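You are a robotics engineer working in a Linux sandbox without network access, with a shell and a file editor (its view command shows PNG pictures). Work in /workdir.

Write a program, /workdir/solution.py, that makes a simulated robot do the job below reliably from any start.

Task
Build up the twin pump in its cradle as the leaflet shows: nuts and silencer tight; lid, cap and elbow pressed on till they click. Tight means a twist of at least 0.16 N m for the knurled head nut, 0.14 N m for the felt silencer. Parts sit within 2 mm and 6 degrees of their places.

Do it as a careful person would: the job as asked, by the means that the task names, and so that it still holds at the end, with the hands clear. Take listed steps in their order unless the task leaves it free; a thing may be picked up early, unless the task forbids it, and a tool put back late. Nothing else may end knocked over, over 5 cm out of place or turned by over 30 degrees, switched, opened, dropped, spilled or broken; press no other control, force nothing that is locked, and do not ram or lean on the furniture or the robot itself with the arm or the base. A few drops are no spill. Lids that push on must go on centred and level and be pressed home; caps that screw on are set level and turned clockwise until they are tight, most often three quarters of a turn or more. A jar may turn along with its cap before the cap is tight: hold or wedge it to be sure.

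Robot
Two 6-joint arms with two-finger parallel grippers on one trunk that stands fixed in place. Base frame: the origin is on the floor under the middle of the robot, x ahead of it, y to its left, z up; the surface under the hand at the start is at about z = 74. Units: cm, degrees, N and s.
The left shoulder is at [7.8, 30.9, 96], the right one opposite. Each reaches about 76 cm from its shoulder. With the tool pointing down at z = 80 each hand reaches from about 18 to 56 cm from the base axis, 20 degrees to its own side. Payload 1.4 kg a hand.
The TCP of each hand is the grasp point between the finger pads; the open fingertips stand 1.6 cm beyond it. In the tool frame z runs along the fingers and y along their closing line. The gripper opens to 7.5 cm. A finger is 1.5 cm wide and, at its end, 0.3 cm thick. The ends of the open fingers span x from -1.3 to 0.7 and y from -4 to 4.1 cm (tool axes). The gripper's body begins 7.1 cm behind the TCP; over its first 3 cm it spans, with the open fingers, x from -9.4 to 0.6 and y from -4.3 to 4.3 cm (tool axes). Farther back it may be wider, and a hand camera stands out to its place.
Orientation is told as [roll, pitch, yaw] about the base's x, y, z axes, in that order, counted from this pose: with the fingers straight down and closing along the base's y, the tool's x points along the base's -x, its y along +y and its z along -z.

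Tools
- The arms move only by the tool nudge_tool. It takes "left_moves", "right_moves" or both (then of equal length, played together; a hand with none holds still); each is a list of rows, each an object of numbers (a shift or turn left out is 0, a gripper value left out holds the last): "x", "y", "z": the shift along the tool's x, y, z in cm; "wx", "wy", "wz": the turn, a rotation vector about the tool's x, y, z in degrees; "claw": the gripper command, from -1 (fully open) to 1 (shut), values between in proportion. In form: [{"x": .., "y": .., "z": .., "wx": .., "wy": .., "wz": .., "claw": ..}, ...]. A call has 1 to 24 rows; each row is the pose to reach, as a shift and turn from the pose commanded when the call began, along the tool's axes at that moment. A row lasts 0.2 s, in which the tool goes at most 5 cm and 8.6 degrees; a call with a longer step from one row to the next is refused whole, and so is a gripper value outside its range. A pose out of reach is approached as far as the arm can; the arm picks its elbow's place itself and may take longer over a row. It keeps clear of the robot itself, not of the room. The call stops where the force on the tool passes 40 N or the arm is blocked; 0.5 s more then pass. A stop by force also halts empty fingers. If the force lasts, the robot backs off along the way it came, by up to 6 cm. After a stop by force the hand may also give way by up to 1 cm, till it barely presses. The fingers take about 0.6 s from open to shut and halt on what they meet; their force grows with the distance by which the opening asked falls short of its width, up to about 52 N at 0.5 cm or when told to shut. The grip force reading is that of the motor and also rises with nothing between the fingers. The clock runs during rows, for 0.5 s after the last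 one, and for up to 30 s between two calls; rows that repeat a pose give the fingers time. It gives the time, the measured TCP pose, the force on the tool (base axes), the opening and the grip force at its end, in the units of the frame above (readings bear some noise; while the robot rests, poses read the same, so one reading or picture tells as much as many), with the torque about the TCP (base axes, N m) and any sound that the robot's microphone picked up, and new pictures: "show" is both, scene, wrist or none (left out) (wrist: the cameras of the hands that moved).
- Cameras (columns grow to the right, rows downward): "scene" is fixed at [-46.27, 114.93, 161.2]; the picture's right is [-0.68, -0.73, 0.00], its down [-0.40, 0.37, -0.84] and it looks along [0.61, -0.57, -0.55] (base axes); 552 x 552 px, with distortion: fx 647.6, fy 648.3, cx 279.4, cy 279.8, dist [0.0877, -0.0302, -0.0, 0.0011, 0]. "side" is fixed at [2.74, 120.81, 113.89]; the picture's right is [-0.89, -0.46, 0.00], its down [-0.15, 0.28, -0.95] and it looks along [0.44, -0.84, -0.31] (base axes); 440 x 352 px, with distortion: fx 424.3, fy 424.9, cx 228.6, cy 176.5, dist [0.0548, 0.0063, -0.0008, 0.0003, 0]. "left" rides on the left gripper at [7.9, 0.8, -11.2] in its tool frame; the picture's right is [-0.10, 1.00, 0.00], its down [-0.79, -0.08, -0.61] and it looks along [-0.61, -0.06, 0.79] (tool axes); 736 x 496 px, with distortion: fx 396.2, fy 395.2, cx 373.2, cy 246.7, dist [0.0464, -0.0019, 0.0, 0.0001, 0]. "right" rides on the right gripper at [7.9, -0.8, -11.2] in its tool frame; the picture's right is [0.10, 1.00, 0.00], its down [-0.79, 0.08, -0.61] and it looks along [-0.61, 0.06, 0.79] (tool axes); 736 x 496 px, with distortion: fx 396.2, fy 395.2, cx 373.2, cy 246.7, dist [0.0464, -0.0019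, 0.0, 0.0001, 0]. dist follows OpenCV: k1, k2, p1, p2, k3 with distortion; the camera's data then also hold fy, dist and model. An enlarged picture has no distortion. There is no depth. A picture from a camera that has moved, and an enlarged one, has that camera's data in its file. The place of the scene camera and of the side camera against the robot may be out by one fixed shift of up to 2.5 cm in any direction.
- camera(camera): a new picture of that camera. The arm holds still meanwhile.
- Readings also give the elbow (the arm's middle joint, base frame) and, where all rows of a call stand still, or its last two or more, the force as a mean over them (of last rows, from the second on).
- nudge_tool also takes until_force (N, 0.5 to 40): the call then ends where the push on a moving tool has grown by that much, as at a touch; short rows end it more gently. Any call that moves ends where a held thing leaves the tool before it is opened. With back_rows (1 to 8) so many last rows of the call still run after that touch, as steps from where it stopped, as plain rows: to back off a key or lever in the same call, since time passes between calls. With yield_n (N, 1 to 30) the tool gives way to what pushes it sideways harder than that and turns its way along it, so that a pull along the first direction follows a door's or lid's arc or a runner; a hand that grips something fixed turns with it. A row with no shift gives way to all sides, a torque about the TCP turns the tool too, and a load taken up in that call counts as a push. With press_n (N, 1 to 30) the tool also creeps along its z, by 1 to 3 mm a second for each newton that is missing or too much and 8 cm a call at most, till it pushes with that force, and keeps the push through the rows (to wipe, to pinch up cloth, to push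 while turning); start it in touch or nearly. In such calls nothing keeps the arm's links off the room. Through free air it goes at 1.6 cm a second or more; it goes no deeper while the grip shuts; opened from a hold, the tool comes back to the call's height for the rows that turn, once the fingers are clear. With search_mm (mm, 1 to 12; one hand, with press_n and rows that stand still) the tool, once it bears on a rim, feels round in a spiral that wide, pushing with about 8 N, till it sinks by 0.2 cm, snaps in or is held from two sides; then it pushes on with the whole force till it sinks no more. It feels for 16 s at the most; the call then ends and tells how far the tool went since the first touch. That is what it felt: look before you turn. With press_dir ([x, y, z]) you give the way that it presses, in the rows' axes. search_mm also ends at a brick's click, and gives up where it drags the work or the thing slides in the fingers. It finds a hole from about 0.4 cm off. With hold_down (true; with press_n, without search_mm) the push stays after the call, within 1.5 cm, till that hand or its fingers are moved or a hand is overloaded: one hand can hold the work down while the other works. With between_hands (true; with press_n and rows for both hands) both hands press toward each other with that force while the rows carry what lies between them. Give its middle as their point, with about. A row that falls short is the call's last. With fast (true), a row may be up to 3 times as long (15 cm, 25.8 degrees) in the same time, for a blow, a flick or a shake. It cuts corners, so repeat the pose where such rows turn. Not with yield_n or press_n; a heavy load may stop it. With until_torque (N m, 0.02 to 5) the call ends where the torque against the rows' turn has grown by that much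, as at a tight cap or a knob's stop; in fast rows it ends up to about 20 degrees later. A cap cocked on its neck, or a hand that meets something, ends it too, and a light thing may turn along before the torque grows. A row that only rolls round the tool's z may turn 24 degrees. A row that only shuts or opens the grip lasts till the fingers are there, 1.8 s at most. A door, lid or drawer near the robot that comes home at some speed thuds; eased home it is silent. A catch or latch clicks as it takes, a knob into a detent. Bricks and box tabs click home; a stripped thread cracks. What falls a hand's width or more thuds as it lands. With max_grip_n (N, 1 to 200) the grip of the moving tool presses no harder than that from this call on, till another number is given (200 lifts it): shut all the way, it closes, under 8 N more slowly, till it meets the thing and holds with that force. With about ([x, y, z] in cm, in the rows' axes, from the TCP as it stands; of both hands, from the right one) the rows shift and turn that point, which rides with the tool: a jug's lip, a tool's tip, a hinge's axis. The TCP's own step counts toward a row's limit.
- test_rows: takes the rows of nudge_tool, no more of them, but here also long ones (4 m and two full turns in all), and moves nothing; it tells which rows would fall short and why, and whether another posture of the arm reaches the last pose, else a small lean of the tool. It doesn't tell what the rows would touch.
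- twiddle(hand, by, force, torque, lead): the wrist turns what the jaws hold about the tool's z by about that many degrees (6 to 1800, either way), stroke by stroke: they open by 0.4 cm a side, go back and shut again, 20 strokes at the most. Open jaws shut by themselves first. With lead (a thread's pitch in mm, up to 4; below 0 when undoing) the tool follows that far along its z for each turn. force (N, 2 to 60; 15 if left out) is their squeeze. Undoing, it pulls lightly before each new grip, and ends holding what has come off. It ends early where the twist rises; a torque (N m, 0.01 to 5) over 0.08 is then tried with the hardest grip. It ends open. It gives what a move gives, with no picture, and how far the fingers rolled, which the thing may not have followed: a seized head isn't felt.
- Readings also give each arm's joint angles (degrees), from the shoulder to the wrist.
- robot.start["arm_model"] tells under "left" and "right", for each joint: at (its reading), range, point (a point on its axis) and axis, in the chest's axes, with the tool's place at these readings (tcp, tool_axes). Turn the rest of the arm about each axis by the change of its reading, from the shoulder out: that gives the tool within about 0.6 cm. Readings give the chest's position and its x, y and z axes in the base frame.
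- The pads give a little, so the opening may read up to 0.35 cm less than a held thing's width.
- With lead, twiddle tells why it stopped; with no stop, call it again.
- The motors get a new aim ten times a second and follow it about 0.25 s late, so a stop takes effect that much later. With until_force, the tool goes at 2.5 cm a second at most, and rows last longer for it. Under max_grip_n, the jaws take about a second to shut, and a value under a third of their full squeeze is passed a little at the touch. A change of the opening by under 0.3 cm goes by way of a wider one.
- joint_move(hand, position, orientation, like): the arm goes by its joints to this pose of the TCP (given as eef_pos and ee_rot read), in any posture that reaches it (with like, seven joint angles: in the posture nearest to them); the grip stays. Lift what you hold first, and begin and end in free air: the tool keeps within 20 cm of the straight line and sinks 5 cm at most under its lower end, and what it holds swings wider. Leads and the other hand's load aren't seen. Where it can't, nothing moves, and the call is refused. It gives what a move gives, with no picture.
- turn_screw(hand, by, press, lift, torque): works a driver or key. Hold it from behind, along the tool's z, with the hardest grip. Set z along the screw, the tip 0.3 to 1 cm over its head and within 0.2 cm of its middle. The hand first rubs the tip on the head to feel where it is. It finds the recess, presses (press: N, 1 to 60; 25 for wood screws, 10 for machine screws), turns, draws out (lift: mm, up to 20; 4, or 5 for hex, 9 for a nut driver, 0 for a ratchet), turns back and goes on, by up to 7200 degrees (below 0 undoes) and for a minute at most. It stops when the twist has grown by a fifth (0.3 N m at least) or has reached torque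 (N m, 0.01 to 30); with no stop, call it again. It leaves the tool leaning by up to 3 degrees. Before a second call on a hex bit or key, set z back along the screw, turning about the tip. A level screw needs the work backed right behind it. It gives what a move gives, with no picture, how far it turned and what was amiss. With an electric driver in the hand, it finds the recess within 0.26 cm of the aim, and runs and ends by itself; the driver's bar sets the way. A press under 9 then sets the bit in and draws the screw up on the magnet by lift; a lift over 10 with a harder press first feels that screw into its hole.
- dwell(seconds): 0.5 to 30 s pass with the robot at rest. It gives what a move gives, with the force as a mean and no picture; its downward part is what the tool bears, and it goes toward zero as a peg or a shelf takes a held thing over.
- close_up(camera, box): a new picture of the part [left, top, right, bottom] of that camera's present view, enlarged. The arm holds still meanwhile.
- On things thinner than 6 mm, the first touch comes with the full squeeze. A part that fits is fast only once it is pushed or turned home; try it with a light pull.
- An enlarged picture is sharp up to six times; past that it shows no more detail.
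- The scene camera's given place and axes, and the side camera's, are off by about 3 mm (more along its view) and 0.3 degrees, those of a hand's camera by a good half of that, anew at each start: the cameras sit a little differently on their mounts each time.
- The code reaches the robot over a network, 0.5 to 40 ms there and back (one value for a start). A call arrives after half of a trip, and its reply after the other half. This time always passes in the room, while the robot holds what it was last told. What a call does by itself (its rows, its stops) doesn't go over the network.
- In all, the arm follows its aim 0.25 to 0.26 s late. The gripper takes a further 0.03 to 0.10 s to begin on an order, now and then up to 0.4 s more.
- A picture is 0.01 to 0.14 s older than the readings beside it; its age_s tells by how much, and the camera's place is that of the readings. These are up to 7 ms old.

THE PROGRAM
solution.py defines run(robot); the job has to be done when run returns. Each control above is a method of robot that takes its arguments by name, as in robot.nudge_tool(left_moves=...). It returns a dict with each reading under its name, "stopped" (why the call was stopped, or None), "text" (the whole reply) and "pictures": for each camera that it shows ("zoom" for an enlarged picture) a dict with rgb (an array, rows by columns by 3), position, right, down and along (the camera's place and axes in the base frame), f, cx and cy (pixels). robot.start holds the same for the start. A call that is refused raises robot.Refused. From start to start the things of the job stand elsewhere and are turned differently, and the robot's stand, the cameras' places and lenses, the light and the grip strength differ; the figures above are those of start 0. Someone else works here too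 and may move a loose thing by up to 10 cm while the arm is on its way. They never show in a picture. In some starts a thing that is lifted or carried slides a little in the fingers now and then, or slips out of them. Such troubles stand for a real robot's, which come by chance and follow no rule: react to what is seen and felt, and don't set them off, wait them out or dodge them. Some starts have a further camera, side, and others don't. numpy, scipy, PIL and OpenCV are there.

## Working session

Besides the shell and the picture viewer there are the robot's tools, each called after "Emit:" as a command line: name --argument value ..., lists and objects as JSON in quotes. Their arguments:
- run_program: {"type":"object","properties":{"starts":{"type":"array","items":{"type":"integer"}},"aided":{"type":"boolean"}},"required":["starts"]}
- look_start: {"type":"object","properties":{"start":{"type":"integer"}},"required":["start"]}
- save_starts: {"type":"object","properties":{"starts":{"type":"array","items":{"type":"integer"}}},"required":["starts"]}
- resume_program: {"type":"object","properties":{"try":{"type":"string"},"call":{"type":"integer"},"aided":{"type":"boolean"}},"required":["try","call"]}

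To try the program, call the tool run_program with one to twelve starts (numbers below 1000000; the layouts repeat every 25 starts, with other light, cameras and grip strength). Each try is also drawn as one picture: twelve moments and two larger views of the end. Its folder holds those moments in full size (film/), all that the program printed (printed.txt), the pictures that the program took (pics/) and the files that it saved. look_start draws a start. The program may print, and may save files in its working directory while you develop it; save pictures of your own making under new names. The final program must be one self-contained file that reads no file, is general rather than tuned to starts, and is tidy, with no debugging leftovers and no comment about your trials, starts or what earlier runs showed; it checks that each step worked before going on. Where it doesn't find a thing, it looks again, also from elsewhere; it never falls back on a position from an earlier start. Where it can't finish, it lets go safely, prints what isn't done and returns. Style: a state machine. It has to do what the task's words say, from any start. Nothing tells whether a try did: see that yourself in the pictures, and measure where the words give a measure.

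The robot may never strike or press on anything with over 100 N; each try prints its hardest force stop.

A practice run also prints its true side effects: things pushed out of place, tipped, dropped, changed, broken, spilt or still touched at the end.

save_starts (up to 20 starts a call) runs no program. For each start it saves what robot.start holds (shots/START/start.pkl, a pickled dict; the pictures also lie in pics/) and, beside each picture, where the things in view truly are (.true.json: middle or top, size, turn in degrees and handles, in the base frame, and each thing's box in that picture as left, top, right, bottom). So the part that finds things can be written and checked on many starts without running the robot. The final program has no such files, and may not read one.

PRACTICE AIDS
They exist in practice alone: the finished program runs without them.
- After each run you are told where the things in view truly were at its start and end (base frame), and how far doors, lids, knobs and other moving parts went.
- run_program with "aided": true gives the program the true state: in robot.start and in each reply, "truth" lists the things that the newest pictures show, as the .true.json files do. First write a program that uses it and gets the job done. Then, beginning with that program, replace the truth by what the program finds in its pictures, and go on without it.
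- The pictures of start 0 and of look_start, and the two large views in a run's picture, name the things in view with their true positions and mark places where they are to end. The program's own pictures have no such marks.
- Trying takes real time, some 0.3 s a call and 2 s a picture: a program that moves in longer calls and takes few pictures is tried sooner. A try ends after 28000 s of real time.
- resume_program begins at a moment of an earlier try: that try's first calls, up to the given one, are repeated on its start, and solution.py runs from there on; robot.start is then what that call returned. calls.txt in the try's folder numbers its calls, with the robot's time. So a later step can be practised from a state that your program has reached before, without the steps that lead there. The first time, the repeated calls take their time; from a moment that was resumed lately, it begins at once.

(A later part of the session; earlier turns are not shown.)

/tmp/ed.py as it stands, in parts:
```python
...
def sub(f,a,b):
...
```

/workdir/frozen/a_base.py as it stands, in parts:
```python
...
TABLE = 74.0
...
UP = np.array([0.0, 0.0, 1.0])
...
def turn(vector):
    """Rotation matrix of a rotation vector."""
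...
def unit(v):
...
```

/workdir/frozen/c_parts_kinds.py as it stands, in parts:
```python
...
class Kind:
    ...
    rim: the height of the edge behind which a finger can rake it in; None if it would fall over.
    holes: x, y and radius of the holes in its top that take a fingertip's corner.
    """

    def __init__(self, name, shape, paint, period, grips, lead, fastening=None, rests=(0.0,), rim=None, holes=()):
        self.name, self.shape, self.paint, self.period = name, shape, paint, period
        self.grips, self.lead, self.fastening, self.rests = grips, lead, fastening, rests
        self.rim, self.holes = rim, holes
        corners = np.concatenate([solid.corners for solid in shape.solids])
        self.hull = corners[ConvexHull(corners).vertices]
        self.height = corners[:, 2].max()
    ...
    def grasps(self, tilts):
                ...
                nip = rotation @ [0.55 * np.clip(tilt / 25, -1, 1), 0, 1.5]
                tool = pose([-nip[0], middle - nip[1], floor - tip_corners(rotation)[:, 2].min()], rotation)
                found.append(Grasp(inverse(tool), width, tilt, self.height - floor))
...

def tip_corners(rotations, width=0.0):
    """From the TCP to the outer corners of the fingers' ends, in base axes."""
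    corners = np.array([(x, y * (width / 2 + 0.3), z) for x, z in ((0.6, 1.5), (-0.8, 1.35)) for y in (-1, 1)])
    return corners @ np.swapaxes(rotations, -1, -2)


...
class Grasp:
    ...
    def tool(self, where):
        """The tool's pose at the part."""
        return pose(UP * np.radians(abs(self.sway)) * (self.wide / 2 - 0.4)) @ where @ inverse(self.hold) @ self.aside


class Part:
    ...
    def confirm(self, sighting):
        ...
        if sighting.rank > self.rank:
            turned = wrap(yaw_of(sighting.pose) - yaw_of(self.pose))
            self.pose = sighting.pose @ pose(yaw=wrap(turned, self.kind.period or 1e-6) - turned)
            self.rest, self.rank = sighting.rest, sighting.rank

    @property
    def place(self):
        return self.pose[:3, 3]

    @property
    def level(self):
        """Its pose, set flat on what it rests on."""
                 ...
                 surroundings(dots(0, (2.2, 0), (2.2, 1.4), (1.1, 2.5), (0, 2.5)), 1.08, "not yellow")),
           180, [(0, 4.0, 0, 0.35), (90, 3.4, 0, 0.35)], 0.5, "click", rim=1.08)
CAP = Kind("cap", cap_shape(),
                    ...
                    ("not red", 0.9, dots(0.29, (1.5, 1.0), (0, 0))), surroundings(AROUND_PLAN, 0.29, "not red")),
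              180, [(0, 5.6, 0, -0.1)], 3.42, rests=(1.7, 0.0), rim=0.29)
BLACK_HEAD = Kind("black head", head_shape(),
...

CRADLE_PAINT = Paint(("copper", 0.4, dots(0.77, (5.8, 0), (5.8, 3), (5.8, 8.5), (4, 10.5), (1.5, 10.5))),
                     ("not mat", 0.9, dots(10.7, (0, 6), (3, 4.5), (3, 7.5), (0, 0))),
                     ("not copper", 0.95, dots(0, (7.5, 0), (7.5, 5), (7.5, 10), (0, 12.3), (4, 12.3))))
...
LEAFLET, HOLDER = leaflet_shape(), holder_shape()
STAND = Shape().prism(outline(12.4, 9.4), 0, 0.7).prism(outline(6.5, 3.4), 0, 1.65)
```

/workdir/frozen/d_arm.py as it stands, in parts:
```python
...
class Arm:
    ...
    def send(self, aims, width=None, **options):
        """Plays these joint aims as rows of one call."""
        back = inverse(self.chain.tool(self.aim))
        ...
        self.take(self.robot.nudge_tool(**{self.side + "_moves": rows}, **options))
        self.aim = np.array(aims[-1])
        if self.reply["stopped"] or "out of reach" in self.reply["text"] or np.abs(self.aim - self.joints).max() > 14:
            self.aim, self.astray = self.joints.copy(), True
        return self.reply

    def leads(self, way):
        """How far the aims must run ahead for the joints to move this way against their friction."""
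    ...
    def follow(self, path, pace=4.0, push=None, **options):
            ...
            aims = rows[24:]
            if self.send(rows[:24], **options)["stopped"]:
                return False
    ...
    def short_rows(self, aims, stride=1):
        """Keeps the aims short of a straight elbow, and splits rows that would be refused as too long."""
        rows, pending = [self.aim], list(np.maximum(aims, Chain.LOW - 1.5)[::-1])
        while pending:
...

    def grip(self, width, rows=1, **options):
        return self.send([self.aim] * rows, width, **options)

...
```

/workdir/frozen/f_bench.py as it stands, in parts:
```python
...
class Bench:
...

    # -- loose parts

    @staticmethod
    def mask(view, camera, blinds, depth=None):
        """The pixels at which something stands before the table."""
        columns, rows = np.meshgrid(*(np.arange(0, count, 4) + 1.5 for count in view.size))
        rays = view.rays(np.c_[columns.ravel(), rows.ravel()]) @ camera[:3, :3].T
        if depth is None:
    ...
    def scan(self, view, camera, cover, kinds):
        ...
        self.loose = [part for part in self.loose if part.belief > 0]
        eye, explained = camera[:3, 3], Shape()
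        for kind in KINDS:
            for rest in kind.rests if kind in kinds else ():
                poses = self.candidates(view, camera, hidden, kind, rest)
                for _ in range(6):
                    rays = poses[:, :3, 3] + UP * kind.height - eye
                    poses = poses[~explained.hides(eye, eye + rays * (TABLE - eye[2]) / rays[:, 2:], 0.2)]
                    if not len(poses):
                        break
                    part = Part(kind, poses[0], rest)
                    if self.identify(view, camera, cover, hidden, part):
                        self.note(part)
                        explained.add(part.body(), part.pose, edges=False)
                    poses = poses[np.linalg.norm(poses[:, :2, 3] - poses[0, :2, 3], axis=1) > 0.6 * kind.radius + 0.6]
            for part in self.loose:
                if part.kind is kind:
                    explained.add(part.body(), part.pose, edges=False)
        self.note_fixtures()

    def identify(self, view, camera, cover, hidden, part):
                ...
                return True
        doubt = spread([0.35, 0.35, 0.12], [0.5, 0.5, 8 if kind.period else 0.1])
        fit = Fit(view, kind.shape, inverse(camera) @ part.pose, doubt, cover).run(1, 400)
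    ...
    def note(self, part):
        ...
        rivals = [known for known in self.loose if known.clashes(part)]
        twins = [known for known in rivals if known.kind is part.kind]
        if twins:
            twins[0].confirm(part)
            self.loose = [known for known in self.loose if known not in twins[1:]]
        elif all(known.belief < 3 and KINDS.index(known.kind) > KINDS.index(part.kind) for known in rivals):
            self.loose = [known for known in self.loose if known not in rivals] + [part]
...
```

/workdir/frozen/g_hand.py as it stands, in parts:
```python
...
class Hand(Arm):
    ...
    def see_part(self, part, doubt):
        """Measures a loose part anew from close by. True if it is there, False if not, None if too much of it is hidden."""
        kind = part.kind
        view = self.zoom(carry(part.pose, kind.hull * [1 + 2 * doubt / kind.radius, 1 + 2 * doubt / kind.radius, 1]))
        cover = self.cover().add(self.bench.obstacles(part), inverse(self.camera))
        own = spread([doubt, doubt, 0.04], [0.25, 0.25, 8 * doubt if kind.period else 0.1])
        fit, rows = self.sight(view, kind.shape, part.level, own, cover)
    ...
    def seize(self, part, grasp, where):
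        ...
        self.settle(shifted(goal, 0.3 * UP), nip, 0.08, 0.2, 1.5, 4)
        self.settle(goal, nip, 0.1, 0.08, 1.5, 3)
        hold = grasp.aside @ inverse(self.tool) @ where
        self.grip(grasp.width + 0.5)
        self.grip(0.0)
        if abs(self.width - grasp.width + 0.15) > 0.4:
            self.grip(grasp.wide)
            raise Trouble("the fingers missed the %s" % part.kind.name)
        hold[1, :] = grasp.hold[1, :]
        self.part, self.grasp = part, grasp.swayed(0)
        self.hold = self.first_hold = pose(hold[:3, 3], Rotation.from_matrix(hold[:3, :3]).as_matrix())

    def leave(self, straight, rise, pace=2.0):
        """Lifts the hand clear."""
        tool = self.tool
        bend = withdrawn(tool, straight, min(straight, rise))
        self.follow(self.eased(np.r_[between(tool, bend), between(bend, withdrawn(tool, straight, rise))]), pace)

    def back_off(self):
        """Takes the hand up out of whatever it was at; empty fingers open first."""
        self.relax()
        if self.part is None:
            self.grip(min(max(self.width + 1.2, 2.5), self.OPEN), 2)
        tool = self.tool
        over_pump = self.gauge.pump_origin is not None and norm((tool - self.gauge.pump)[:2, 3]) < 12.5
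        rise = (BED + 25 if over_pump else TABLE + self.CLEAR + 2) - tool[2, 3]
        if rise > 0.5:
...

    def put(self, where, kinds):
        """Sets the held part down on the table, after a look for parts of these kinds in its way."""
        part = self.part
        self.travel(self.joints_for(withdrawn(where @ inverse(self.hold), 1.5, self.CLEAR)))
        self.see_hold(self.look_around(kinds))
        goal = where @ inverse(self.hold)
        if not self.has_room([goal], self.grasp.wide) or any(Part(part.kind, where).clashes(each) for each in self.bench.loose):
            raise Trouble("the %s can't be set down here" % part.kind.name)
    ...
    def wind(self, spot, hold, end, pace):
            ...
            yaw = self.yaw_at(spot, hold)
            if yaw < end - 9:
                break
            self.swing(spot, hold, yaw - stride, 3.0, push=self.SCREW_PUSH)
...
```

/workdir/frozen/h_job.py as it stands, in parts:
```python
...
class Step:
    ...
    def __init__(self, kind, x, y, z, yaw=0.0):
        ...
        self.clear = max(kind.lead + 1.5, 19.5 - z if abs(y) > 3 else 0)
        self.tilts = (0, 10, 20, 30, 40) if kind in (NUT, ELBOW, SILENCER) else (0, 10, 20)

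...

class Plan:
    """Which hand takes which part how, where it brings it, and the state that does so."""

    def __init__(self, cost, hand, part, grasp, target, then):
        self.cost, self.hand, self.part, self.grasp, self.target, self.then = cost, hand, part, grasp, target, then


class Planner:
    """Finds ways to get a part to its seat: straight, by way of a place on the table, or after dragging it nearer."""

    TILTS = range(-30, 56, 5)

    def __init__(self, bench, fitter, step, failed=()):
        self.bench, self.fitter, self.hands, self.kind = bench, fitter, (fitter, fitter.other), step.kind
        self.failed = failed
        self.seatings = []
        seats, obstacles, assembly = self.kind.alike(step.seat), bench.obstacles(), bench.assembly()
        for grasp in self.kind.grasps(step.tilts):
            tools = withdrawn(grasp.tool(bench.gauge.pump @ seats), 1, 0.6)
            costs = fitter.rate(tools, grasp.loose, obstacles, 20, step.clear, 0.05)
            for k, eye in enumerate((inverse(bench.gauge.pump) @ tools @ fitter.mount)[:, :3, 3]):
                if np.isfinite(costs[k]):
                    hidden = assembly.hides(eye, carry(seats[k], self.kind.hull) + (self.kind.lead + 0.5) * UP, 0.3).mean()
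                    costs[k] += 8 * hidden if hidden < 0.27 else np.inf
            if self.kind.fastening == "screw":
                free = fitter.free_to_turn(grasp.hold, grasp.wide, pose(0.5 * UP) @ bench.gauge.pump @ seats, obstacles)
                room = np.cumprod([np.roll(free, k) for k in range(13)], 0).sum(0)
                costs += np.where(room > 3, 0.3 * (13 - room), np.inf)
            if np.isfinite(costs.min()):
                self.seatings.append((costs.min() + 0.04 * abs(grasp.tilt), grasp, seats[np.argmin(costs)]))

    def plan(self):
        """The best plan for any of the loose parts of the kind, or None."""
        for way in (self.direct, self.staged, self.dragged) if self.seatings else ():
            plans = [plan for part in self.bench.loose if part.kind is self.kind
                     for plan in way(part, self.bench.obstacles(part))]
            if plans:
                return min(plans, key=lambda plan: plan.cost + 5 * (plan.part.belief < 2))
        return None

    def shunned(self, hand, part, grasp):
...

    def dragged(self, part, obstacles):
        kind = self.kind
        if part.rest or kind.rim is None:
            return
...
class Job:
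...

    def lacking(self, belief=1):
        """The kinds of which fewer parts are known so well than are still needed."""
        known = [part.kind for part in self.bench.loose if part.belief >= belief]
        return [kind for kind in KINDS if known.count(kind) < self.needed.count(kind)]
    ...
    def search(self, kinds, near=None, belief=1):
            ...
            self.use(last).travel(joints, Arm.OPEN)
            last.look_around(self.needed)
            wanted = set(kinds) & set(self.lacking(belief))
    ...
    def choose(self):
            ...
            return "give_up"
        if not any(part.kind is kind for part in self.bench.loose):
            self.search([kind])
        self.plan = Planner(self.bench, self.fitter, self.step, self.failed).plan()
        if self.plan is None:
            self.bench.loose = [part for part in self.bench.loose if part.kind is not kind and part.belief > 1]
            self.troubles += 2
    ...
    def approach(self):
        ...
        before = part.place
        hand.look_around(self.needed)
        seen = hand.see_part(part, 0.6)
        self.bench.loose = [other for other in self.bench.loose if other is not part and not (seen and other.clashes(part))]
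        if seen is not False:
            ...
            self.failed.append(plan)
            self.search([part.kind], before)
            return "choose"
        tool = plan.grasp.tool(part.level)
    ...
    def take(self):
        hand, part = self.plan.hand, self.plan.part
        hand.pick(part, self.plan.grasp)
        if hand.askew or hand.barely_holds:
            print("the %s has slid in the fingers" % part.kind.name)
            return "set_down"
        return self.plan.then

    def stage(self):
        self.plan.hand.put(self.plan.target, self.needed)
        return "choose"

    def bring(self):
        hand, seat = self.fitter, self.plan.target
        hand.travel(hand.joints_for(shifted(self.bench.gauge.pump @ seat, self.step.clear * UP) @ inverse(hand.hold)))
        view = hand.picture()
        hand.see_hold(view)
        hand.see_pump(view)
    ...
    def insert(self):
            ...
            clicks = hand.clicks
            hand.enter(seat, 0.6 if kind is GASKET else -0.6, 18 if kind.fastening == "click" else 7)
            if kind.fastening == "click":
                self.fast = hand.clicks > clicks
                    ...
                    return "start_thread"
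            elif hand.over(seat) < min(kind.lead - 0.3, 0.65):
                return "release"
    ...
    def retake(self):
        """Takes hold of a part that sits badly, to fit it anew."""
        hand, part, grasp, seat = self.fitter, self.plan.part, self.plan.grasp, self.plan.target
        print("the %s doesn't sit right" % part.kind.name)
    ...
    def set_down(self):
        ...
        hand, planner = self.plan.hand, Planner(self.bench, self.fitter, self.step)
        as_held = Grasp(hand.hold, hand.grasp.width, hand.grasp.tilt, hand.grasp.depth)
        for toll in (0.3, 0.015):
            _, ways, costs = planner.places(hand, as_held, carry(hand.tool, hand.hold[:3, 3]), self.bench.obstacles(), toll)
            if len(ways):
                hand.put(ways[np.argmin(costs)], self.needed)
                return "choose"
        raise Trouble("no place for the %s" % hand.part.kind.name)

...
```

```bash
cd /workdir && cp -r src scratch/src_B && cat > scratch/e10.py <<'E'
import sys; sys.path.insert(0,'/workdir/tools')
from ed import sub
K='src/c_parts_kinds.py'; A='src/d_arm.py'; B='src/f_bench.py'; H='src/g_hand.py'; J='src/h_job.py'

# ---- kinds
sub(K,'''    holes: x, y and radius of the holes in its top that take a fingertip's corner.
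    """

    def __init__(self, name, shape, paint, period, grips, lead, fastening=None, rests=(0.0,), rim=None, holes=()):
''','''    holes: x, y and radius of the holes in its top that take a fingertip's corner.
    """

    LEAN = 0.25

    def __init__(self, name, shape, paint, period, grips, lead, fastening=None, rests=(0.0,), rim=None, holes=()):
''')
sub(K,'''        self.rim, self.holes = rim, holes
''','''        self.rim, self.holes = rim, holes
        self.upright, self.fallen = self, []
''')
sub(K,'''def tip_corners(''','''class Fallen(Kind):
    """A kind of part that lies with its own direction `down` toward the table.

    `lie` is its pose in the frame in which it lies. That frame has its origin under the part's point `middle`, where
    the fingers shut on it along its direction `closing`, reaching `reach` past that point.
    """

    LEAN = 2.0

    def __init__(self, kind, colours, down, middle, closing, width, reach):
        up = -unit(np.array(down, float))
        ahead = unit(np.cross(closing, up))
        lie = pose(rotation=np.array([ahead, np.cross(up, ahead), up])) @ pose(-np.array(middle))
        height = -carry(lie, kind.hull)[:, 2].min()
        self.lie = shifted(lie, height * UP)
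        self.squared = swung(height * UP, [-np.degrees(np.arcsin(up @ closing)), 0, 0])
        shape = Shape(kind.shape.spacing).add(kind.shape, self.lie)
        super().__init__(kind.name, shape, None, 360, [(0, width, 0, height - reach)], kind.lead)
        around = np.array([way * (self.extent(way) + 0.7) for way in map(level_dir, range(0, 360, 30))])
        self.paint = Paint(*((name, enough, *carry(self.lie, np.array(sets))) for name, enough, *sets in colours),
                           surroundings(around, self.height, enough=0.7))
        self.upright = kind

    def grasps(self, tilts):
        return [Grasp(grasp.hold @ self.squared, grasp.width, grasp.tilt, grasp.depth) for grasp in super().grasps(tilts)]

    def righted(self, grasp):
        """The same grasp, as one of the upright part."""
        hold = grasp.hold @ self.lie
        tilt = np.degrees(np.arctan2(-hold[0, 2], -hold[2, 2]))
        return Grasp(hold, grasp.width, round(tilt), self.upright.height - lowest_tip(inverse(hold)))


def tip_corners(''')
sub(K,'''def tip_corners(rotations, width=0.0):
    """From the TCP to the outer corners of the fingers' ends, in base axes."""
    corners = np.array([(x, y * (width / 2 + 0.3), z) for x, z in ((0.6, 1.5), (-0.8, 1.35)) for y in (-1, 1)])
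    return corners @ np.swapaxes(rotations, -1, -2)
''','''def lowest_tip(tools, width=0.0):
    """The height of the lowest corner of the fingers' ends."""
    corners = np.array([(x, y * (width / 2 + 0.3), z, 1) for x, z in ((0.6, 1.5), (-0.8, 1.35)) for y in (-1, 1)])
    return (tools[..., 2, :] @ corners.T).min(-1)
''')
sub(K,"floor - tip_corners(rotation)[:, 2].min()], rotation)","floor - lowest_tip(pose(rotation=rotation))], rotation)")
sub(K,'''        """The tool's pose at the part."""
        return pose(UP * np.radians(abs(self.sway)) * (self.wide / 2 - 0.4)) @ where @ inverse(self.hold) @ self.aside
''','''        """The tool's pose at the part, with the fingertips no lower than the table lets them be."""
        tools = pose(UP * np.radians(abs(self.sway)) * (self.wide / 2 - 0.4)) @ where @ inverse(self.hold) @ self.aside
        tools[..., 2, 3] += np.maximum(TABLE - 0.1 - lowest_tip(tools, self.width), 0)
        return tools
''')
sub(K,'''            turned = wrap(yaw_of(sighting.pose) - yaw_of(self.pose))
            self.pose = sighting.pose @ pose(yaw=wrap(turned, self.kind.period or 1e-6) - turned)
            self.rest, self.rank = sighting.rest, sighting.rank
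''','''            turned = wrap(yaw_of(sighting.pose) - yaw_of(self.pose))
            self.kind, self.rest, self.rank = sighting.kind, sighting.rest, sighting.rank
            self.pose = sighting.pose @ pose(yaw=wrap(turned, self.kind.period or 1e-6) - turned)
''')
sub(K,"[(0, 4.0, 0, 0.35), (90, 3.4, 0, 0.35)]","[(0, 4.0, 0, 0.45), (90, 3.4, 0, 0.45)]")
sub(K,"[(0, 5.6, 0, -0.1)], 3.42","[(0, 5.6, 0, -0.4)], 3.42")
sub(K,'''
CRADLE_PAINT =''','''
ELBOW_COLOURS = (("yellow", 0.6, np.r_[dots(1.15, (0.4, 0.4)), dots(2.3, (0.4, 0.4))]),
                 ("blue", 0.45, *([(x, y, z)] for x, z in circle(0.65, (0, 2.02), 8) for y in (-1.85, -2.1))),
                 ("not yellow", 0.5, [(0, -1.4, 2.02), (0, -1.8, 2.02), (0, 0, 0.2)]))
ELBOW.fallen = [Fallen(ELBOW, ELBOW_COLOURS, *way) for side in (-1, 1) for way in (
    ((side, 0, 0), (0, -0.67, 2.02), (0, 1, 0), 2.9, 0.68), ((0.29 * side, -0.62, -0.73), (0, 0, 1.8), (1, 0, 0), 1.556, 0.55))]
ELBOW.fallen.append(Fallen(ELBOW, ELBOW_COLOURS, (0, 1, 0), (0, 0, 1.8), (1, 0, 0), 1.556, 0.45))
SILENCER.fallen = [Fallen(SILENCER, [("dark", 0.75, np.r_[hoop(1.0, 3.1, count=6), hoop(1.0, 4.6, count=6)]),
                                     ("plain", 0.7, np.r_[hoop(0.4, 1.0, count=4), dots(0.3, (0, 0))])],
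                          (1, 0, 0), (0, 0, 3.8), (0, 1, 0), 3.22, 0.9)]
CAPACITOR.fallen = [Fallen(CAPACITOR, [("not mat", 0.9, np.concatenate([hoop(1.0, z, count=6) for z in (0.6, 3.2, 5.8)]))],
                           (1, 0, 0), (0, 0, 4.3), (0, 1, 0), 3.0, 0.9)]
NUT.fallen = [Fallen(NUT, [("plain", 0.8, np.r_[hoop(0.7, 0.9, count=8), dots(0.2, (0.3, 0.3))])],
                     (1, 0, 0), (0, 0, 0.9), (0, 1, 0), 2.06, 0.6)]

CRADLE_PAINT =''')
sub(K,'''STAND = Shape().prism(outline(12.4, 9.4), 0, 0.7).prism(outline(6.5, 3.4), 0, 1.65)''',
'''STAND = Shape().prism(outline(12.4, 9.4), 0, 0.7).prism(outline(1.2, 3.6, 0, (2.8, 0)), 0, 1.65).prism(
    outline(1.2, 3.6, 0, (-2.8, 0)), 0, 1.65)''')

# ---- arm
sub(A,'''        """Keeps the aims short of a straight elbow, and splits rows that would be refused as too long."""
        rows, pending = [self.aim], list(np.maximum(aims, Chain.LOW - 1.5)[::-1])''',
'''        """Keeps the aims short of the joints' ends, and splits rows that would be refused as too long."""
        rows, pending = [self.aim], list(np.clip(aims, Chain.LOW - 1.5, Chain.HIGH + 1.5)[::-1])''')
sub(A,'''        """Plays these joint aims as rows of one call."""''','''        """Plays these joint aims as rows of one call. False if it was stopped or fell short."""''')
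sub(A,'''        self.aim = np.array(aims[-1])
        if self.reply["stopped"] or "out of reach" in self.reply["text"] or np.abs(self.aim - self.joints).max() > 14:
            self.aim, self.astray = self.joints.copy(), True
        return self.reply
''','''        self.aim = np.array(aims[-1])
        if self.reply["stopped"] or "out of reach" in self.reply["text"] or np.abs(self.aim - self.joints).max() > 14:
            self.aim, self.astray = self.joints.copy(), True
            return False
        return True
''')
sub(A,'''            if self.send(rows[:24], **options)["stopped"]:''','''            if not self.send(rows[:24], **options):''')
sub(A,'''    def grip(self, width, rows=1, **options):
        return self.send([self.aim] * rows, width, **options)''','''    def grip(self, width, rows=1):
        self.send([self.aim] * rows, width)''')

# ---- bench
sub(B,'''            for rest in kind.rests if kind in kinds else ():
                poses = self.candidates(view, camera, hidden, kind, rest)
                for _ in range(6):
                    rays = poses[:, :3, 3] + UP * kind.height - eye
                    poses = poses[~explained.hides(eye, eye + rays * (TABLE - eye[2]) / rays[:, 2:], 0.2)]
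                    if not len(poses):
                        break
                    part = Part(kind, poses[0], rest)
                    if self.identify(view, camera, cover, hidden, part):
                        self.note(part)
                        explained.add(part.body(), part.pose, edges=False)
                    poses = poses[np.linalg.norm(poses[:, :2, 3] - poses[0, :2, 3], axis=1) > 0.6 * kind.radius + 0.6]
            for part in self.loose:
                if part.kind is kind:
                    explained.add(part.body(), part.pose, edges=False)
        self.note_fixtures()
''','''            for form in [kind] + kind.fallen:
                if form in kinds:
                    self.spot(view, camera, cover, hidden, form, Shape().add(explained))
            for part in self.parts(kind):
                explained.add(part.body(), part.pose, edges=False)
        self.note_fixtures()

    def spot(self, view, camera, cover, hidden, kind, explained):
        """Enters the parts of one kind that show where nothing `explained` does."""
        eye = camera[:3, 3]
        for rest in kind.rests:
            poses = self.candidates(view, camera, hidden, kind, rest)
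            for _ in range(6):
                rays = poses[:, :3, 3] + UP * kind.height - eye
                poses = poses[~explained.hides(eye, eye + rays * (TABLE - eye[2]) / rays[:, 2:], 0.2)]
                if not len(poses):
                    break
                part = Part(kind, poses[0], rest)
                if self.identify(view, camera, cover, hidden, part):
                    self.note(part)
                    explained.add(part.body(), part.pose, edges=False)
                apart = np.linalg.norm(poses[:, :2, 3] - poses[0, :2, 3], axis=1) > 0.6 * kind.radius + 0.6
                turned = poses[:, :3, 0] @ poses[0, :3, 0] < 0.9
                poses = poses[apart | turned & (kind is not kind.upright)]
''')
sub(B,"        eye, explained = camera[:3, 3], Shape()\n","        explained = Shape()\n")
sub(B,'''    # -- loose parts

''','''    # -- loose parts

    def parts(self, kind):
        """The loose parts of a kind, upright or fallen."""
        return [part for part in self.loose if part.kind.upright is kind]

''')
sub(B,"[0.5, 0.5, 8 if kind.period else 0.1])","[2 * kind.LEAN, 2 * kind.LEAN, 8 if kind.period else 0.1])")
sub(B,"if known.kind is part.kind]\n","if known.kind.upright is part.kind.upright]\n")
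sub(B,"KINDS.index(known.kind) > KINDS.index(part.kind) for known in rivals","KINDS.index(known.kind.upright) > KINDS.index(part.kind.upright) for known in rivals")

# ---- hand
sub(H,"[0.25, 0.25, 8 * doubt if kind.period else 0.1])","[kind.LEAN, kind.LEAN, 8 * doubt if kind.period else 0.1])")
sub(H,'''        self.settle(goal, nip, 0.1, 0.08, 1.5, 3)
        hold = grasp.aside @ inverse(self.tool) @ where
        self.grip(grasp.width + 0.5)
        self.grip(0.0)
''','''        self.settle(goal, nip, 0.1, 0.08, 1.5, 3)
        if (self.tool - goal)[2, 3] > 0.15:
            self.sink((self.tool - goal)[2, 3], np.zeros(6))
        self.grip(grasp.width + 0.5)
        hold = grasp.aside @ inverse(self.tool) @ where
        self.grip(0.0)
''')
sub(H,'''        self.part, self.grasp = part, grasp.swayed(0)
        self.hold = self.first_hold = pose(hold[:3, 3], Rotation.from_matrix(hold[:3, :3]).as_matrix())
''','''        self.hold = self.first_hold = pose(hold[:3, 3], Rotation.from_matrix(hold[:3, :3]).as_matrix())
        self.part, self.grasp = part, Grasp(self.hold, grasp.width, grasp.tilt, grasp.depth)

    def right(self):
        """Goes over to the upright frame of the fallen part that is held."""
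        fallen = self.part.kind
        self.part.kind, self.grasp = fallen.upright, fallen.righted(self.grasp)
        self.hold, self.first_hold = self.hold @ fallen.lie, self.first_hold @ fallen.lie

    def as_held(self, share=1.0):
        """The grasp that the hand has now, allowing for this share of the part's turn in the fingers."""
        turned = turn(share * turn_of(self.hold[:3, :3] @ self.grasp.hold[:3, :3].T))
        hold = pose(self.hold[:3, 3], turned @ self.grasp.hold[:3, :3])
        hold = hold @ pose(UP * min(carry(inverse(hold) @ self.hold, self.part.kind.hull)[:, 2].min(), 0))
        return Grasp(hold, self.grasp.width, self.grasp.tilt, self.grasp.depth)
''')
sub(H,'''    def put(self, where, kinds):
        """Sets the held part down on the table, after a look for parts of these kinds in its way."""
        part = self.part
        self.travel(self.joints_for(withdrawn(where @ inverse(self.hold), 1.5, self.CLEAR)))
        self.see_hold(self.look_around(kinds))
        goal = where @ inverse(self.hold)
''','''    def put(self, where, kinds, share=1.0):
        """Sets the held part down on the table, after a look for parts of these kinds in its way."""
        part = self.part
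        self.travel(self.joints_for(withdrawn(self.as_held(share).tool(where), 1.5, self.CLEAR)))
        self.see_hold(self.look_around(kinds))
        goal = self.as_held(share).tool(where)
''')
sub(H,"            if yaw < end - 9:\n","            if yaw < end - 9 or self.chain.slack(self.aim) < -1.4:\n")
E
./py scratch/e10.py && grep -n "def carry" -A4 src/a_base.py && grep -n "def swung" -A4 src/a_base.py; grep -n "def hand_balls" -A32 src/c_parts.py; grep -n "\.grip(.*=" src/*.py dev.py
```

```text
45:def carry(a, points):
46-    return np.asarray(points, float) @ a[:3, :3].T + a[:3, 3]
47-
48-
49-def shifted(a, shift):
53:def swung(point, vector):
54-    """Pose of a turn about this point."""
55-    return pose(point - turn(vector) @ point, turn(vector))
56-
57-
11:def hand_balls(side, width):
12-    """Centres and radii of balls that fill the hand, in the tool frame. The fingers' ends come first."""
13-    balls = []
14-    for z, back, thick in ((1.3, -0.8, 0.32), (0.7, -1.3, 0.42), (0.0, -1.8, 0.53), (-0.8, -2.4, 0.65),
15-                           (-1.7, -3.1, 0.9), (-2.7, -3.9, 1.3), (-3.9, -4.9, 1.8), (-5.4, -7.8, 2.4)):
16-        radius = thick / 2
17-        for x in np.linspace(0.65 - radius, back + radius, int((0.65 - back - thick) / max(radius, 0.45)) + 2):
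18-            balls += [(x, sign * (width / 2 + radius), z, radius + 0.02 * (1.3 - z)) for sign in (-1, 1)]
19-    reach = max(4.4, width / 2 + 2.6) - 1.1
20-    balls += [(x, y, -7.9, 1.6) for x in np.linspace(-8.3, 0.1, 5) for y in np.linspace(-reach, reach, 5)]
21-    balls += [(-4.4, 0, z, 3.5) for z in (-11, -14, -17, -20)] + [(-8.2, 0, -10.5, 2.2)]
22-    camera = camera_mount(side) @ [0, 0, -1.2, 1]
23-    balls += [(*np.interp(k, [0, 7], [0, 1]) * (camera[:3] - [-1, 0, -13]) + [-1, 0, -13], 1.0) for k in range(7)]
24-    balls.append((*camera[:3], 1.75))
25-    balls = np.array(balls)
26-    return balls[:, :3], balls[:, 3]
27-
28-
29-def hand_cover(width):
30-    """The solids of the hand that stand in its camera's view, in the tool frame."""
31-    shape = Shape()
32-    finger = np.array([(0.6, 0, 1.55), (-0.8, 0, 1.4), (0.6, 0.33, 1.55), (-0.8, 0.33, 1.4), (0.72, 0, -6),
33-                       (0.72, 2.4, -5.4), (-4.8, 0, -3.8), (-7.8, 0, -5.6), (-7.8, 2.4, -5.6)]) + [0, width / 2, 0]
34-    shape.solid(finger[:7].tolist() + [(-4.8, width / 2 + 2.0, -5.6)]).solid(finger[4:])
35-    shape.solid((finger[:7] * [1, -1, 1]).tolist() + [(-4.8, -width / 2 - 2.0, -5.6)]).solid(finger[4:] * [1, -1, 1])
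36-    return shape.prism(outline(10.6, 11 + 0.4 * width, 0, (-4.1, 0)), -10, -6.4)
37-
38-
39-def finger_shape(side, width):
40-    """The edges of the fingers and their carriages, in the tool frame."""
41-    mirror, half = 1 if side == "left" else -1, width / 2
42-    shape = Shape()
43-    for sign in (-1, 1):
```

```bash
cd /workdir && cat > scratch/e11.py <<'E'
import sys; sys.path.insert(0,'/workdir/tools')
from ed import sub
K='src/c_parts_kinds.py'; A='src/d_arm.py'; B='src/f_bench.py'; H='src/g_hand.py'; J='src/h_job.py'
s=open(J).read()
a=s.index('class Plan:'); b=s.index('    def dragged(')
s=s[:a]+'''class Plan:
    """Which hand takes which part how, where it brings it, and the state that does so."""

    def __init__(self, cost, hand, part, grasp, target, then):
        self.cost, self.hand, self.part, self.grasp, self.target, self.then = cost, hand, part, grasp, target, then


class Planner:
    """Finds ways to get a part to its seat: straight, by way of a place on the table, or after dragging it nearer.

    An end is a plan for a part wherever it lies: to seat it or, if it has fallen over, to stand it up.
    """

    TILTS = [*range(-40, 46, 5), 48, 51, 55]

    def __init__(self, bench, fitter, step, failed=()):
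        self.bench, self.fitter, self.hands, self.step, self.failed = bench, fitter, (fitter, fitter.other), step, failed
        self.ends = {step.kind: [end for grasp in step.kind.grasps(step.tilts) for end in self.seating(grasp, grasp)]}

    def plan(self):
        """The best plan for any of the loose parts of the kind, or None."""
        parts = self.bench.parts(self.step.kind) if self.ends[self.step.kind] else []
        for part in parts:
            if part.kind not in self.ends:
                self.ends[part.kind] = list(self.rightings(part))
        for way in (self.direct, self.staged, self.dragged):
            plans = [plan for part in parts for plan in way(part, self.bench.obstacles(part))]
            if plans:
                return min(plans, key=lambda plan: plan.cost + 5 * (plan.part.belief < 2))
        return None

    def seating(self, taken, grasp):
        """The best end on the seat, if any, for a part that is `taken` in one way and then held with this grasp."""
        kind, fitter, pump = self.step.kind, self.fitter, self.bench.gauge.pump
        seats, obstacles, assembly = kind.alike(self.step.seat), self.bench.obstacles(), self.bench.assembly()
        tools = withdrawn(grasp.tool(pump @ seats), 1, 0.6)
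        costs = fitter.rate(tools, grasp.loose, obstacles, 20, self.step.clear, 0.05)
        for k, eye in enumerate((inverse(pump) @ tools @ fitter.mount)[:, :3, 3]):
            if np.isfinite(costs[k]):
                hidden = assembly.hides(eye, carry(seats[k], kind.hull) + (kind.lead + 0.5) * UP, 0.3).mean()
                costs[k] += 8 * hidden if hidden < 0.27 else np.inf
        if kind.fastening == "screw":
            free = fitter.free_to_turn(grasp.hold, grasp.wide, pose(0.5 * UP) @ pump @ seats, obstacles)
            room = np.cumprod([np.roll(free, k) for k in range(13)], 0).sum(0)
            costs += np.where(room > 3, 0.3 * (13 - room), np.inf)
        if np.isfinite(costs.min()):
            yield Plan(costs.min() + 0.04 * abs(grasp.tilt), fitter, None, taken, seats[np.argmin(costs)], "bring")

    def rightings(self, part):
        """The ends for a part that has fallen over."""
        kind, obstacles = self.step.kind, self.bench.obstacles(part)
        for taken in part.kind.grasps(self.TILTS):
            grasp = part.kind.righted(taken)
            if abs(grasp.tilt) <= 45 and kind.fastening != "screw":
                yield from self.seating(taken, grasp)
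            for hand in self.hands if 35 < abs(grasp.tilt) <= 45 or abs(taken.tilt) < 20 > abs(grasp.tilt) - 20 else ():
                poses, ways, costs = self.places(hand, kind, grasp, part.place, obstacles)
                if len(poses):
                    costs += np.minimum(self.direct_costs(kind, poses, obstacles), 9)
                    yield Plan(costs.min() + 6, hand, None, taken, ways[np.argmin(costs)], "stand_up")

    def shunned(self, hand, part, grasp):
        """The added cost of a way that is like those which have gone wrong."""
        return 1.5 * sum(plan.hand is hand and abs(plan.grasp.tilt - grasp.tilt) < 4 and norm(plan.part.place - part.place) < 5
                         for plan in self.failed)

    def direct_costs(self, kind, poses, obstacles):
        """For each pose of the part, the cost of the best end from there."""
        costs = [end.cost + end.hand.pick_costs(kind, end.grasp, poses, obstacles)[0] for end in self.ends[kind]]
        return np.min(costs + [np.full(len(poses), np.inf)], 0)

    def remoteness(self, poses):
        """How far each pose is beyond the fitter's easy reach."""
        return np.maximum(np.linalg.norm((poses[..., :3, 3] - self.fitter.chain.foot)[..., :2], axis=-1) - 42, 0)

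    def direct(self, part, obstacles):
        for end in self.ends[part.kind]:
            cost = end.cost + end.hand.pick_costs(part.kind, end.grasp, part.level[None], obstacles)[0][0]
            if np.isfinite(cost):
                yield Plan(cost + self.shunned(end.hand, part, end.grasp), end.hand, part, end.grasp, end.target, end.then)

    def places(self, hand, kind, grasp, origin, obstacles, toll=0.015):
        """Where a hand can set a part down: the poses, the way it holds the part in each, and the costs.

        Each cm from the origin costs `toll`.
        """
        grid, free = self.bench.floor(2.0)
        room = obstacles.gaps(grid[free] + 0.5 * UP, kind.radius, 4.0)
        spots, room = upright_poses(grid[free], [0], TABLE)[room > 1.0], room[room > 1.0]
        far = np.linalg.norm((spots[:, :3, 3] - hand.chain.foot)[:, :2], axis=1)
        worth = room - 0.2 * self.remoteness(spots) - 0.2 * np.maximum(np.abs(far - 36 - 0.35 * grasp.tilt) - 8, 0)
        best = np.argsort(toll * np.linalg.norm(spots[:, :3, 3] - origin, axis=1) - worth)[:30]
        poses = upright_poses(spots[best, :3, 3], range(0, kind.period or 1, 20), TABLE)
        costs, ways = hand.pick_costs(kind, grasp, poses, obstacles)
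        costs += toll * np.linalg.norm(poses[:, :3, 3] - origin, axis=1)
        return (values[np.isfinite(costs)] for values in (poses, ways, costs))

    def takes(self, part, obstacles):
        """Which hands can take the part with which grasps, and at what cost; the best first."""
        grasps = part.kind.grasps(self.TILTS)
        for offer in (grasps, [grasp.swayed(sway) for grasp in grasps if grasp.width < 3.6 for sway in (-8, 8)]):
            takes = [(hand.pick_costs(part.kind, grasp, part.level[None], obstacles)[0][0] + 0.03 * abs(grasp.tilt)
                      + self.shunned(hand, part, grasp), hand, grasp) for hand in self.hands for grasp in offer]
            takes = sorted((take for take in takes if np.isfinite(take[0])), key=lambda take: take[0])
            if takes:
                break
        return takes

    def staged(self, part, obstacles):
        halfway = []
        for cost, hand, grasp in self.takes(part, obstacles)[:6]:
            poses, ways, puts = self.places(hand, part.kind, grasp.swayed(0), part.place, obstacles)
            if len(poses):
                totals = cost + puts + self.direct_costs(part.kind, poses, obstacles)
                if np.isfinite(totals.min()):
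                    return [Plan(totals.min(), hand, part, grasp, ways[np.argmin(totals)], "stage")]
                totals = cost + puts + 0.3 * self.remoteness(poses)
                if self.remoteness(poses[np.argmin(totals)]) < self.remoteness(part.pose) - 4:
                    halfway.append(Plan(totals.min() + 10, hand, part, grasp, ways[np.argmin(totals)], "stage"))
        return halfway

'''+s[b:]
open(J,'w').write(s)
sub(J,"        kind = self.kind\n        if part.rest","        kind = part.kind\n        if part.rest")
sub(J,"self.tilts = (0, 10, 20, 30, 40) if kind in (NUT, ELBOW, SILENCER) else (0, 10, 20)",
      "self.tilts = (0, 10, 20, 30, 40) if kind in (NUT, ELBOW, SILENCER) else (10, 20) if kind is LID else (0, 10, 20)")
sub(J,'''    def lacking(self, belief=1):''','''    @property
    def sought(self):
        """The kinds to look for: all that are needed, and the next one fallen over if it has given trouble."""
        return self.needed + self.step.kind.fallen * (self.moves > 1 or self.moves > 0 and self.step.kind in self.lacking())

    def lacking(self, belief=1):''')
sub(J,"known = [part.kind for part in self.bench.loose if part.belief >= belief]","known = [part.kind.upright for part in self.bench.loose if part.belief >= belief]")
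sub(J,"last.look_around(self.needed)","last.look_around(self.sought)")
sub(J,'''        hand.look_around(self.needed)
        seen = hand.see_part(part, 0.6)
''','''        form = part.kind
        hand.look_around(self.sought)
        if part.kind is not form:
            return "choose"
        seen = hand.see_part(part, 0.6)
''')
sub(J,"            self.search([part.kind], before)\n","            self.moves += 1\n            self.search([self.step.kind], before)\n")
sub(J,'''        if not any(part.kind is kind for part in self.bench.loose):
''','''        if not self.bench.parts(kind):
''')
sub(J,"if part.kind is not kind and part.belief > 1]","if part.kind.upright is not kind and part.belief > 1]")
sub(J,'''        hand.pick(part, self.plan.grasp)
        if hand.askew or hand.barely_holds:
            print("the %s has slid in the fingers" % part.kind.name)
            return "set_down"
        return self.plan.then

    def stage(self):
        self.plan.hand.put(self.plan.target, self.needed)
        return "choose"
''','''        hand.pick(part, self.plan.grasp)
        if hand.askew or hand.barely_holds:
            print("the %s has slid in the fingers" % part.kind.name)
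            self.failed.append(self.plan)
            return "set_down"
        return self.plan.then

    def stage(self):
        self.plan.hand.put(self.plan.target, self.needed)
        return "choose"

    def stand_up(self):
        self.plan.hand.right()
        return self.stage()
''')
sub(J,'''        hand, seat = self.fitter, self.plan.target
        hand.travel(hand.joints_for(shifted(self.bench.gauge.pump @ seat, self.step.clear''','''        hand, seat = self.fitter, self.plan.target
        hand.right()
        hand.travel(hand.joints_for(shifted(self.bench.gauge.pump @ seat, self.step.clear''')
sub(H,'''        """Goes over to the upright frame of the fallen part that is held."""
        fallen = self.part.kind
        self.part.kind, self.grasp = fallen.upright, fallen.righted(self.grasp)
        self.hold, self.first_hold = self.hold @ fallen.lie, self.first_hold @ fallen.lie
''','''        """Goes over to the held part's upright frame, if it was taken as it lay fallen over."""
        kind = self.part.kind
        if kind is not kind.upright:
            self.part.kind, self.grasp = kind.upright, kind.righted(self.grasp)
            self.hold, self.first_hold = self.hold @ kind.lie, self.first_hold @ kind.lie
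''')
sub(J,"            hand.enter(seat, 0.6 if kind is GASKET else -0.6, 18 if kind.fastening == \"click\" else 7)\n",
"""            drop = max(0.35 - lowest_tip(inverse(hand.hold)), 0.6) if kind is GASKET else 0.35
            hand.enter(seat, drop if kind is GASKET else -0.6, 18 if kind.fastening == "click" else 7)
""")
sub(J,"hand.over(seat) < min(kind.lead - 0.3, 0.65):","hand.over(seat) < min(kind.lead - 0.3, drop + 0.3):")
sub(J,"hand, part, grasp, seat = self.fitter, self.plan.part, self.plan.grasp, self.plan.target","hand, part, grasp, seat = self.fitter, self.plan.part, self.fitter.grasp, self.plan.target")
sub(J,'''        as_held = Grasp(hand.hold, hand.grasp.width, hand.grasp.tilt, hand.grasp.depth)
        for toll in (0.3, 0.015):
            _, ways, costs = planner.places(hand, as_held, carry(hand.tool, hand.hold[:3, 3]), self.bench.obstacles(), toll)
            if len(ways):
                hand.put(ways[np.argmin(costs)], self.needed)
                return "choose"
''','''        origin = carry(hand.tool, hand.hold[:3, 3])
        for share, toll in itertools.product((1.0, 0.6, 0.0), (0.3, 0.015)):
            _, ways, costs = planner.places(hand, hand.part.kind, hand.as_held(share), origin, self.bench.obstacles(), toll)
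            if len(ways):
                hand.put(ways[np.argmin(costs)], self.needed, share)
                return "choose"
''')
E
./py scratch/e11.py && cat scratch/offline.py | head -50; cat scratch/dry.py
```

```text
"""offline Job with true layout; no robot"""
from load import *
from room import truth,centre
class Fake:
    class Refused(Exception): pass
    def __init__(s,st): s.start=pickle.load(open('/workdir/shots/%d/start.pkl'%st,'rb'))
NM={'sleeve':SLEEVE,'plate':PLATE,'reed':REED,'gasket':GASKET,'black':BLACK_HEAD,'silver':SILVER_HEAD,'pipe':PIPE,'capacitor':CAPACITOR,'nut':NUT,'silencer':SILENCER}
def make_job(st):
    job=Job(Fake(st)); b=job.bench; C=centre(st)
    b.gauge.state[:]=0
    b.place_pump(pose(C)); v=View(job.robot.start['pictures']['scene'])
    f=b.find_pump(v,v.stated); b.note_leaflet(v,b.gauge.pump@inverse(f.pose),Shape())
    for t in truth(st):
        k=[v for n,v in NM.items() if n in t['name']][0]
        rest={GASKET:1.7,PIPE:0.3}.get(k,0.0)
        b.loose.append(Part(k,pose([*t['centre'][:2],TABLE+rest],yaw=t['yaw']+90+180*(k is SILVER_HEAD)),rest))
    for p in b.loose: p.belief=4
    b.note_fixtures(); job.fitter=job.hands[0 if C[1]>0 else 1]
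    for h in job.hands:
        sg=h.chain.sign; h.joints=h.joints_for(pose([22,-52*sg,102],leaning(-50*sg,5))); h.aim=h.joints.copy()
    return job
if __name__=='__main__':
  for st in map(int,sys.argv[1:]):
    job=make_job(st); out=[]; t0=time.process_time(); worst=0
    while job.steps:
        k=job.step.kind; seat=job.step.seat
        for rnd in range(6):
            parts=[p for p in job.bench.loose if p.kind is k]
            if not parts: break
            t1=time.process_time(); P=Planner(job.bench,job.fitter,job.step)
            if not P.seatings: out.append('NOSEAT '+k.name); break
            pl=P.plan(); worst=max(worst,time.process_time()-t1)
            if pl is None or rnd==5:
                part=parts[0]; r=[np.hypot(*(part.place-h.chain.foot)[:2]) for h in job.hands]; h=job.hands[np.argmin(r)]
                out.append('FAIL:%s(%.0f,%.0f r%.0f yaw%.0f)'%(k.name,*(part.place-job.bench.gauge.pump[:3,3])[:2],min(r),wrap(yaw_of(part.pose)-heading(part.place-h.chain.foot),180)))
                job.bench.loose.remove(part); break
            if pl.then=='bring': job.bench.loose.remove(pl.part); break
            out.append('%s:%s%s%d'%(pl.then[0],k.name[:3],pl.hand.side[0].upper(),pl.grasp.tilt))
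            if pl.then=="drag": out[-1]+="(r%.0f,%.0f,d%.1f c%.0f)"%(np.hypot(*(pl.part.place-pl.hand.chain.foot)[:2]),norm(pl.target),pl.grasp.depth,pl.cost); pl.part.pose=shifted(pl.part.pose,pl.target)
            else: pl.part.pose,pl.part.rest=pl.target,0.0
        job.bench.fitted.append(Part(k,seat)); job.steps.pop(0)
    print(st,job.bench.gauge.pump[:2,3].round(),' '.join(out),'%.0fs/%.0f'%(time.process_time()-t0,worst),flush=True)
"""kinematic dry run of the whole job: no pictures, ideal contacts"""
from offline import *
import offline, traceback
class Dry(Fake):
    def __init__(s,st):
        Fake.__init__(s,st); s.t=0; s.n=0; s.job=None; s.w={'left':7.5,'right':7.5}; s.tq=0.1
    def reply(s):
        o={'stopped':None,'text':'','time_s':s.t}
        for h in s.job.hands:
            T=s.cmd[h.side]; o[h.side+'_eef_pos']=T[:3,3]; o[h.side+'_ee_rot']=Rotation.from_matrix(T[:3,:3]@DOWNWARD).as_euler('xyz',degrees=True)
            o[h.side+'_width']=s.w[h.side]; o[h.side+'_wrist_force']=[0,0,0]; o[h.side+'_ft_torque']=[0,0,s.tq]; o[h.side+'_joint angles']=[0]*7
        return o
    def nudge_tool(s,**k):
        side='left' if 'left_moves' in k else 'right'; rows=k[side+'_moves']; T0=s.cmd[side]; last=np.eye(4); h=[h for h in s.job.hands if h.side==side][0]
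        if not 1<=len(rows)<=24: raise s.Refused('rows')
        for r in rows:
            P=step(np.array([r[c] for c in('x','y','z','wx','wy','wz')])); d=step_of(inverse(last)@P); f=3 if k.get('fast') else 1; last=P
            if norm(d[:3])>5*f or norm(d[3:])>8.6*f: raise s.Refused('long row')
            if 'claw' in r: s.w[side]=(1-r['claw'])*3.75 or s.job.plan.grasp.width-0.15
            q=h.chain.solve(T0@P)
            if h.chain.slack(q)<-2.1: print('  LIMIT',s.job.state,q)
            if s.job.state not in('take','drag','insert','start_thread','screw','release','stage'):
                g=Space(h,h.obstacles(),s.w[side]).gaps(q[None],1.0,2.0)[0]
                if g<0.1: print('  TIGHT',s.job.state,s.job.step.kind.name,round(g,2))
        s.cmd[side]=T0@last; s.t+=.5+.2*len(rows); s.n+=1
        return s.reply()
    def joint_move(s,**k): return s.reply()
offline.Fake=Dry
Arm.FRICTION=Arm.FRICTION*1e-3; Arm.PLAY=Arm.PLAY*0; Arm.STIFFNESS=Arm.STIFFNESS*1e3
Hand.picture=Hand.zoom=Hand.look_around=lambda *a:None
Hand.see_part=Hand.see_pump=lambda *a:True
Hand.see_hold=lambda s,v:s.feel_hold()
def seated(s,part,*a):
    if part.kind.fastening=='screw' and a: part.pose=shifted(part.pose,-.2*UP); s.robot.tq=0.6 if (part.pose-s.robot.job.plan.target)[2,3]<0.1 else 0.1
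    return True
Hand.see_seated=seated
def enter(s,seat,depth,limit):
    s.glide(shifted(s.gauge.pump@seat,UP*(s.part.kind.lead-.4)*(s.part.kind.fastening=='screw'))@inverse(s.hold)); s.clicks+=1; s.robot.tq=0.1
Hand.enter=enter; Hand.touch_down=lambda s,g:s.glide(g)
def extra(job,st):
    rng=np.random.default_rng(st+SEED); b=job.bench
    for k in(LID,CAP,ELBOW,SILENCER,NUT,NUT,NUT,NUT,REED,REED,SLEEVE,SLEEVE,PLATE,PLATE,CAPACITOR,GASKET,GASKET):
        if k in job.lacking():
            grid,free=b.floor(1.0); P=grid[free]; P=P[(np.hypot(P[:,0]-6,abs(P[:,1])-30)<(60 if k is not SILENCER else 55))&(P[:,0]>23)]
            P=P[b.obstacles().gaps(P+UP,k.radius,4)>3.5]
            b.loose.append(Part(k,pose(P[rng.integers(len(P))],yaw=rng.uniform(0,360))))
SEED=int(os.environ.get('SEED',0))
if __name__=='__main__':
  for st in map(int,sys.argv[1:]):
    job=make_job(st); r=job.robot; r.job=job; r.cmd={h.side:h.chain.tool(h.aim) for h in job.hands}; extra(job,st); t0=time.process_time()
    job.state='choose'; job.search=lambda *a:None; [setattr(p,'belief',4) for p in job.bench.loose]; job.mishaps=(Trouble,r.Refused); keep=None
    try:
        while job.state:
            keep=[(p.kind.name,(p.place-job.bench.gauge.pump[:3,3])[:2].round(1),round(yaw_of(p.pose))) for p in job.bench.loose if job.steps and p.kind is job.step.kind] or keep
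            job.advance()
    except Exception: traceback.print_exc()
    print('==',st,len(job.bench.fitted),keep if job.steps else '','calls',r.n,'t %.0f cpu %.0f'%(r.t,time.process_time()-t0),flush=True)
```

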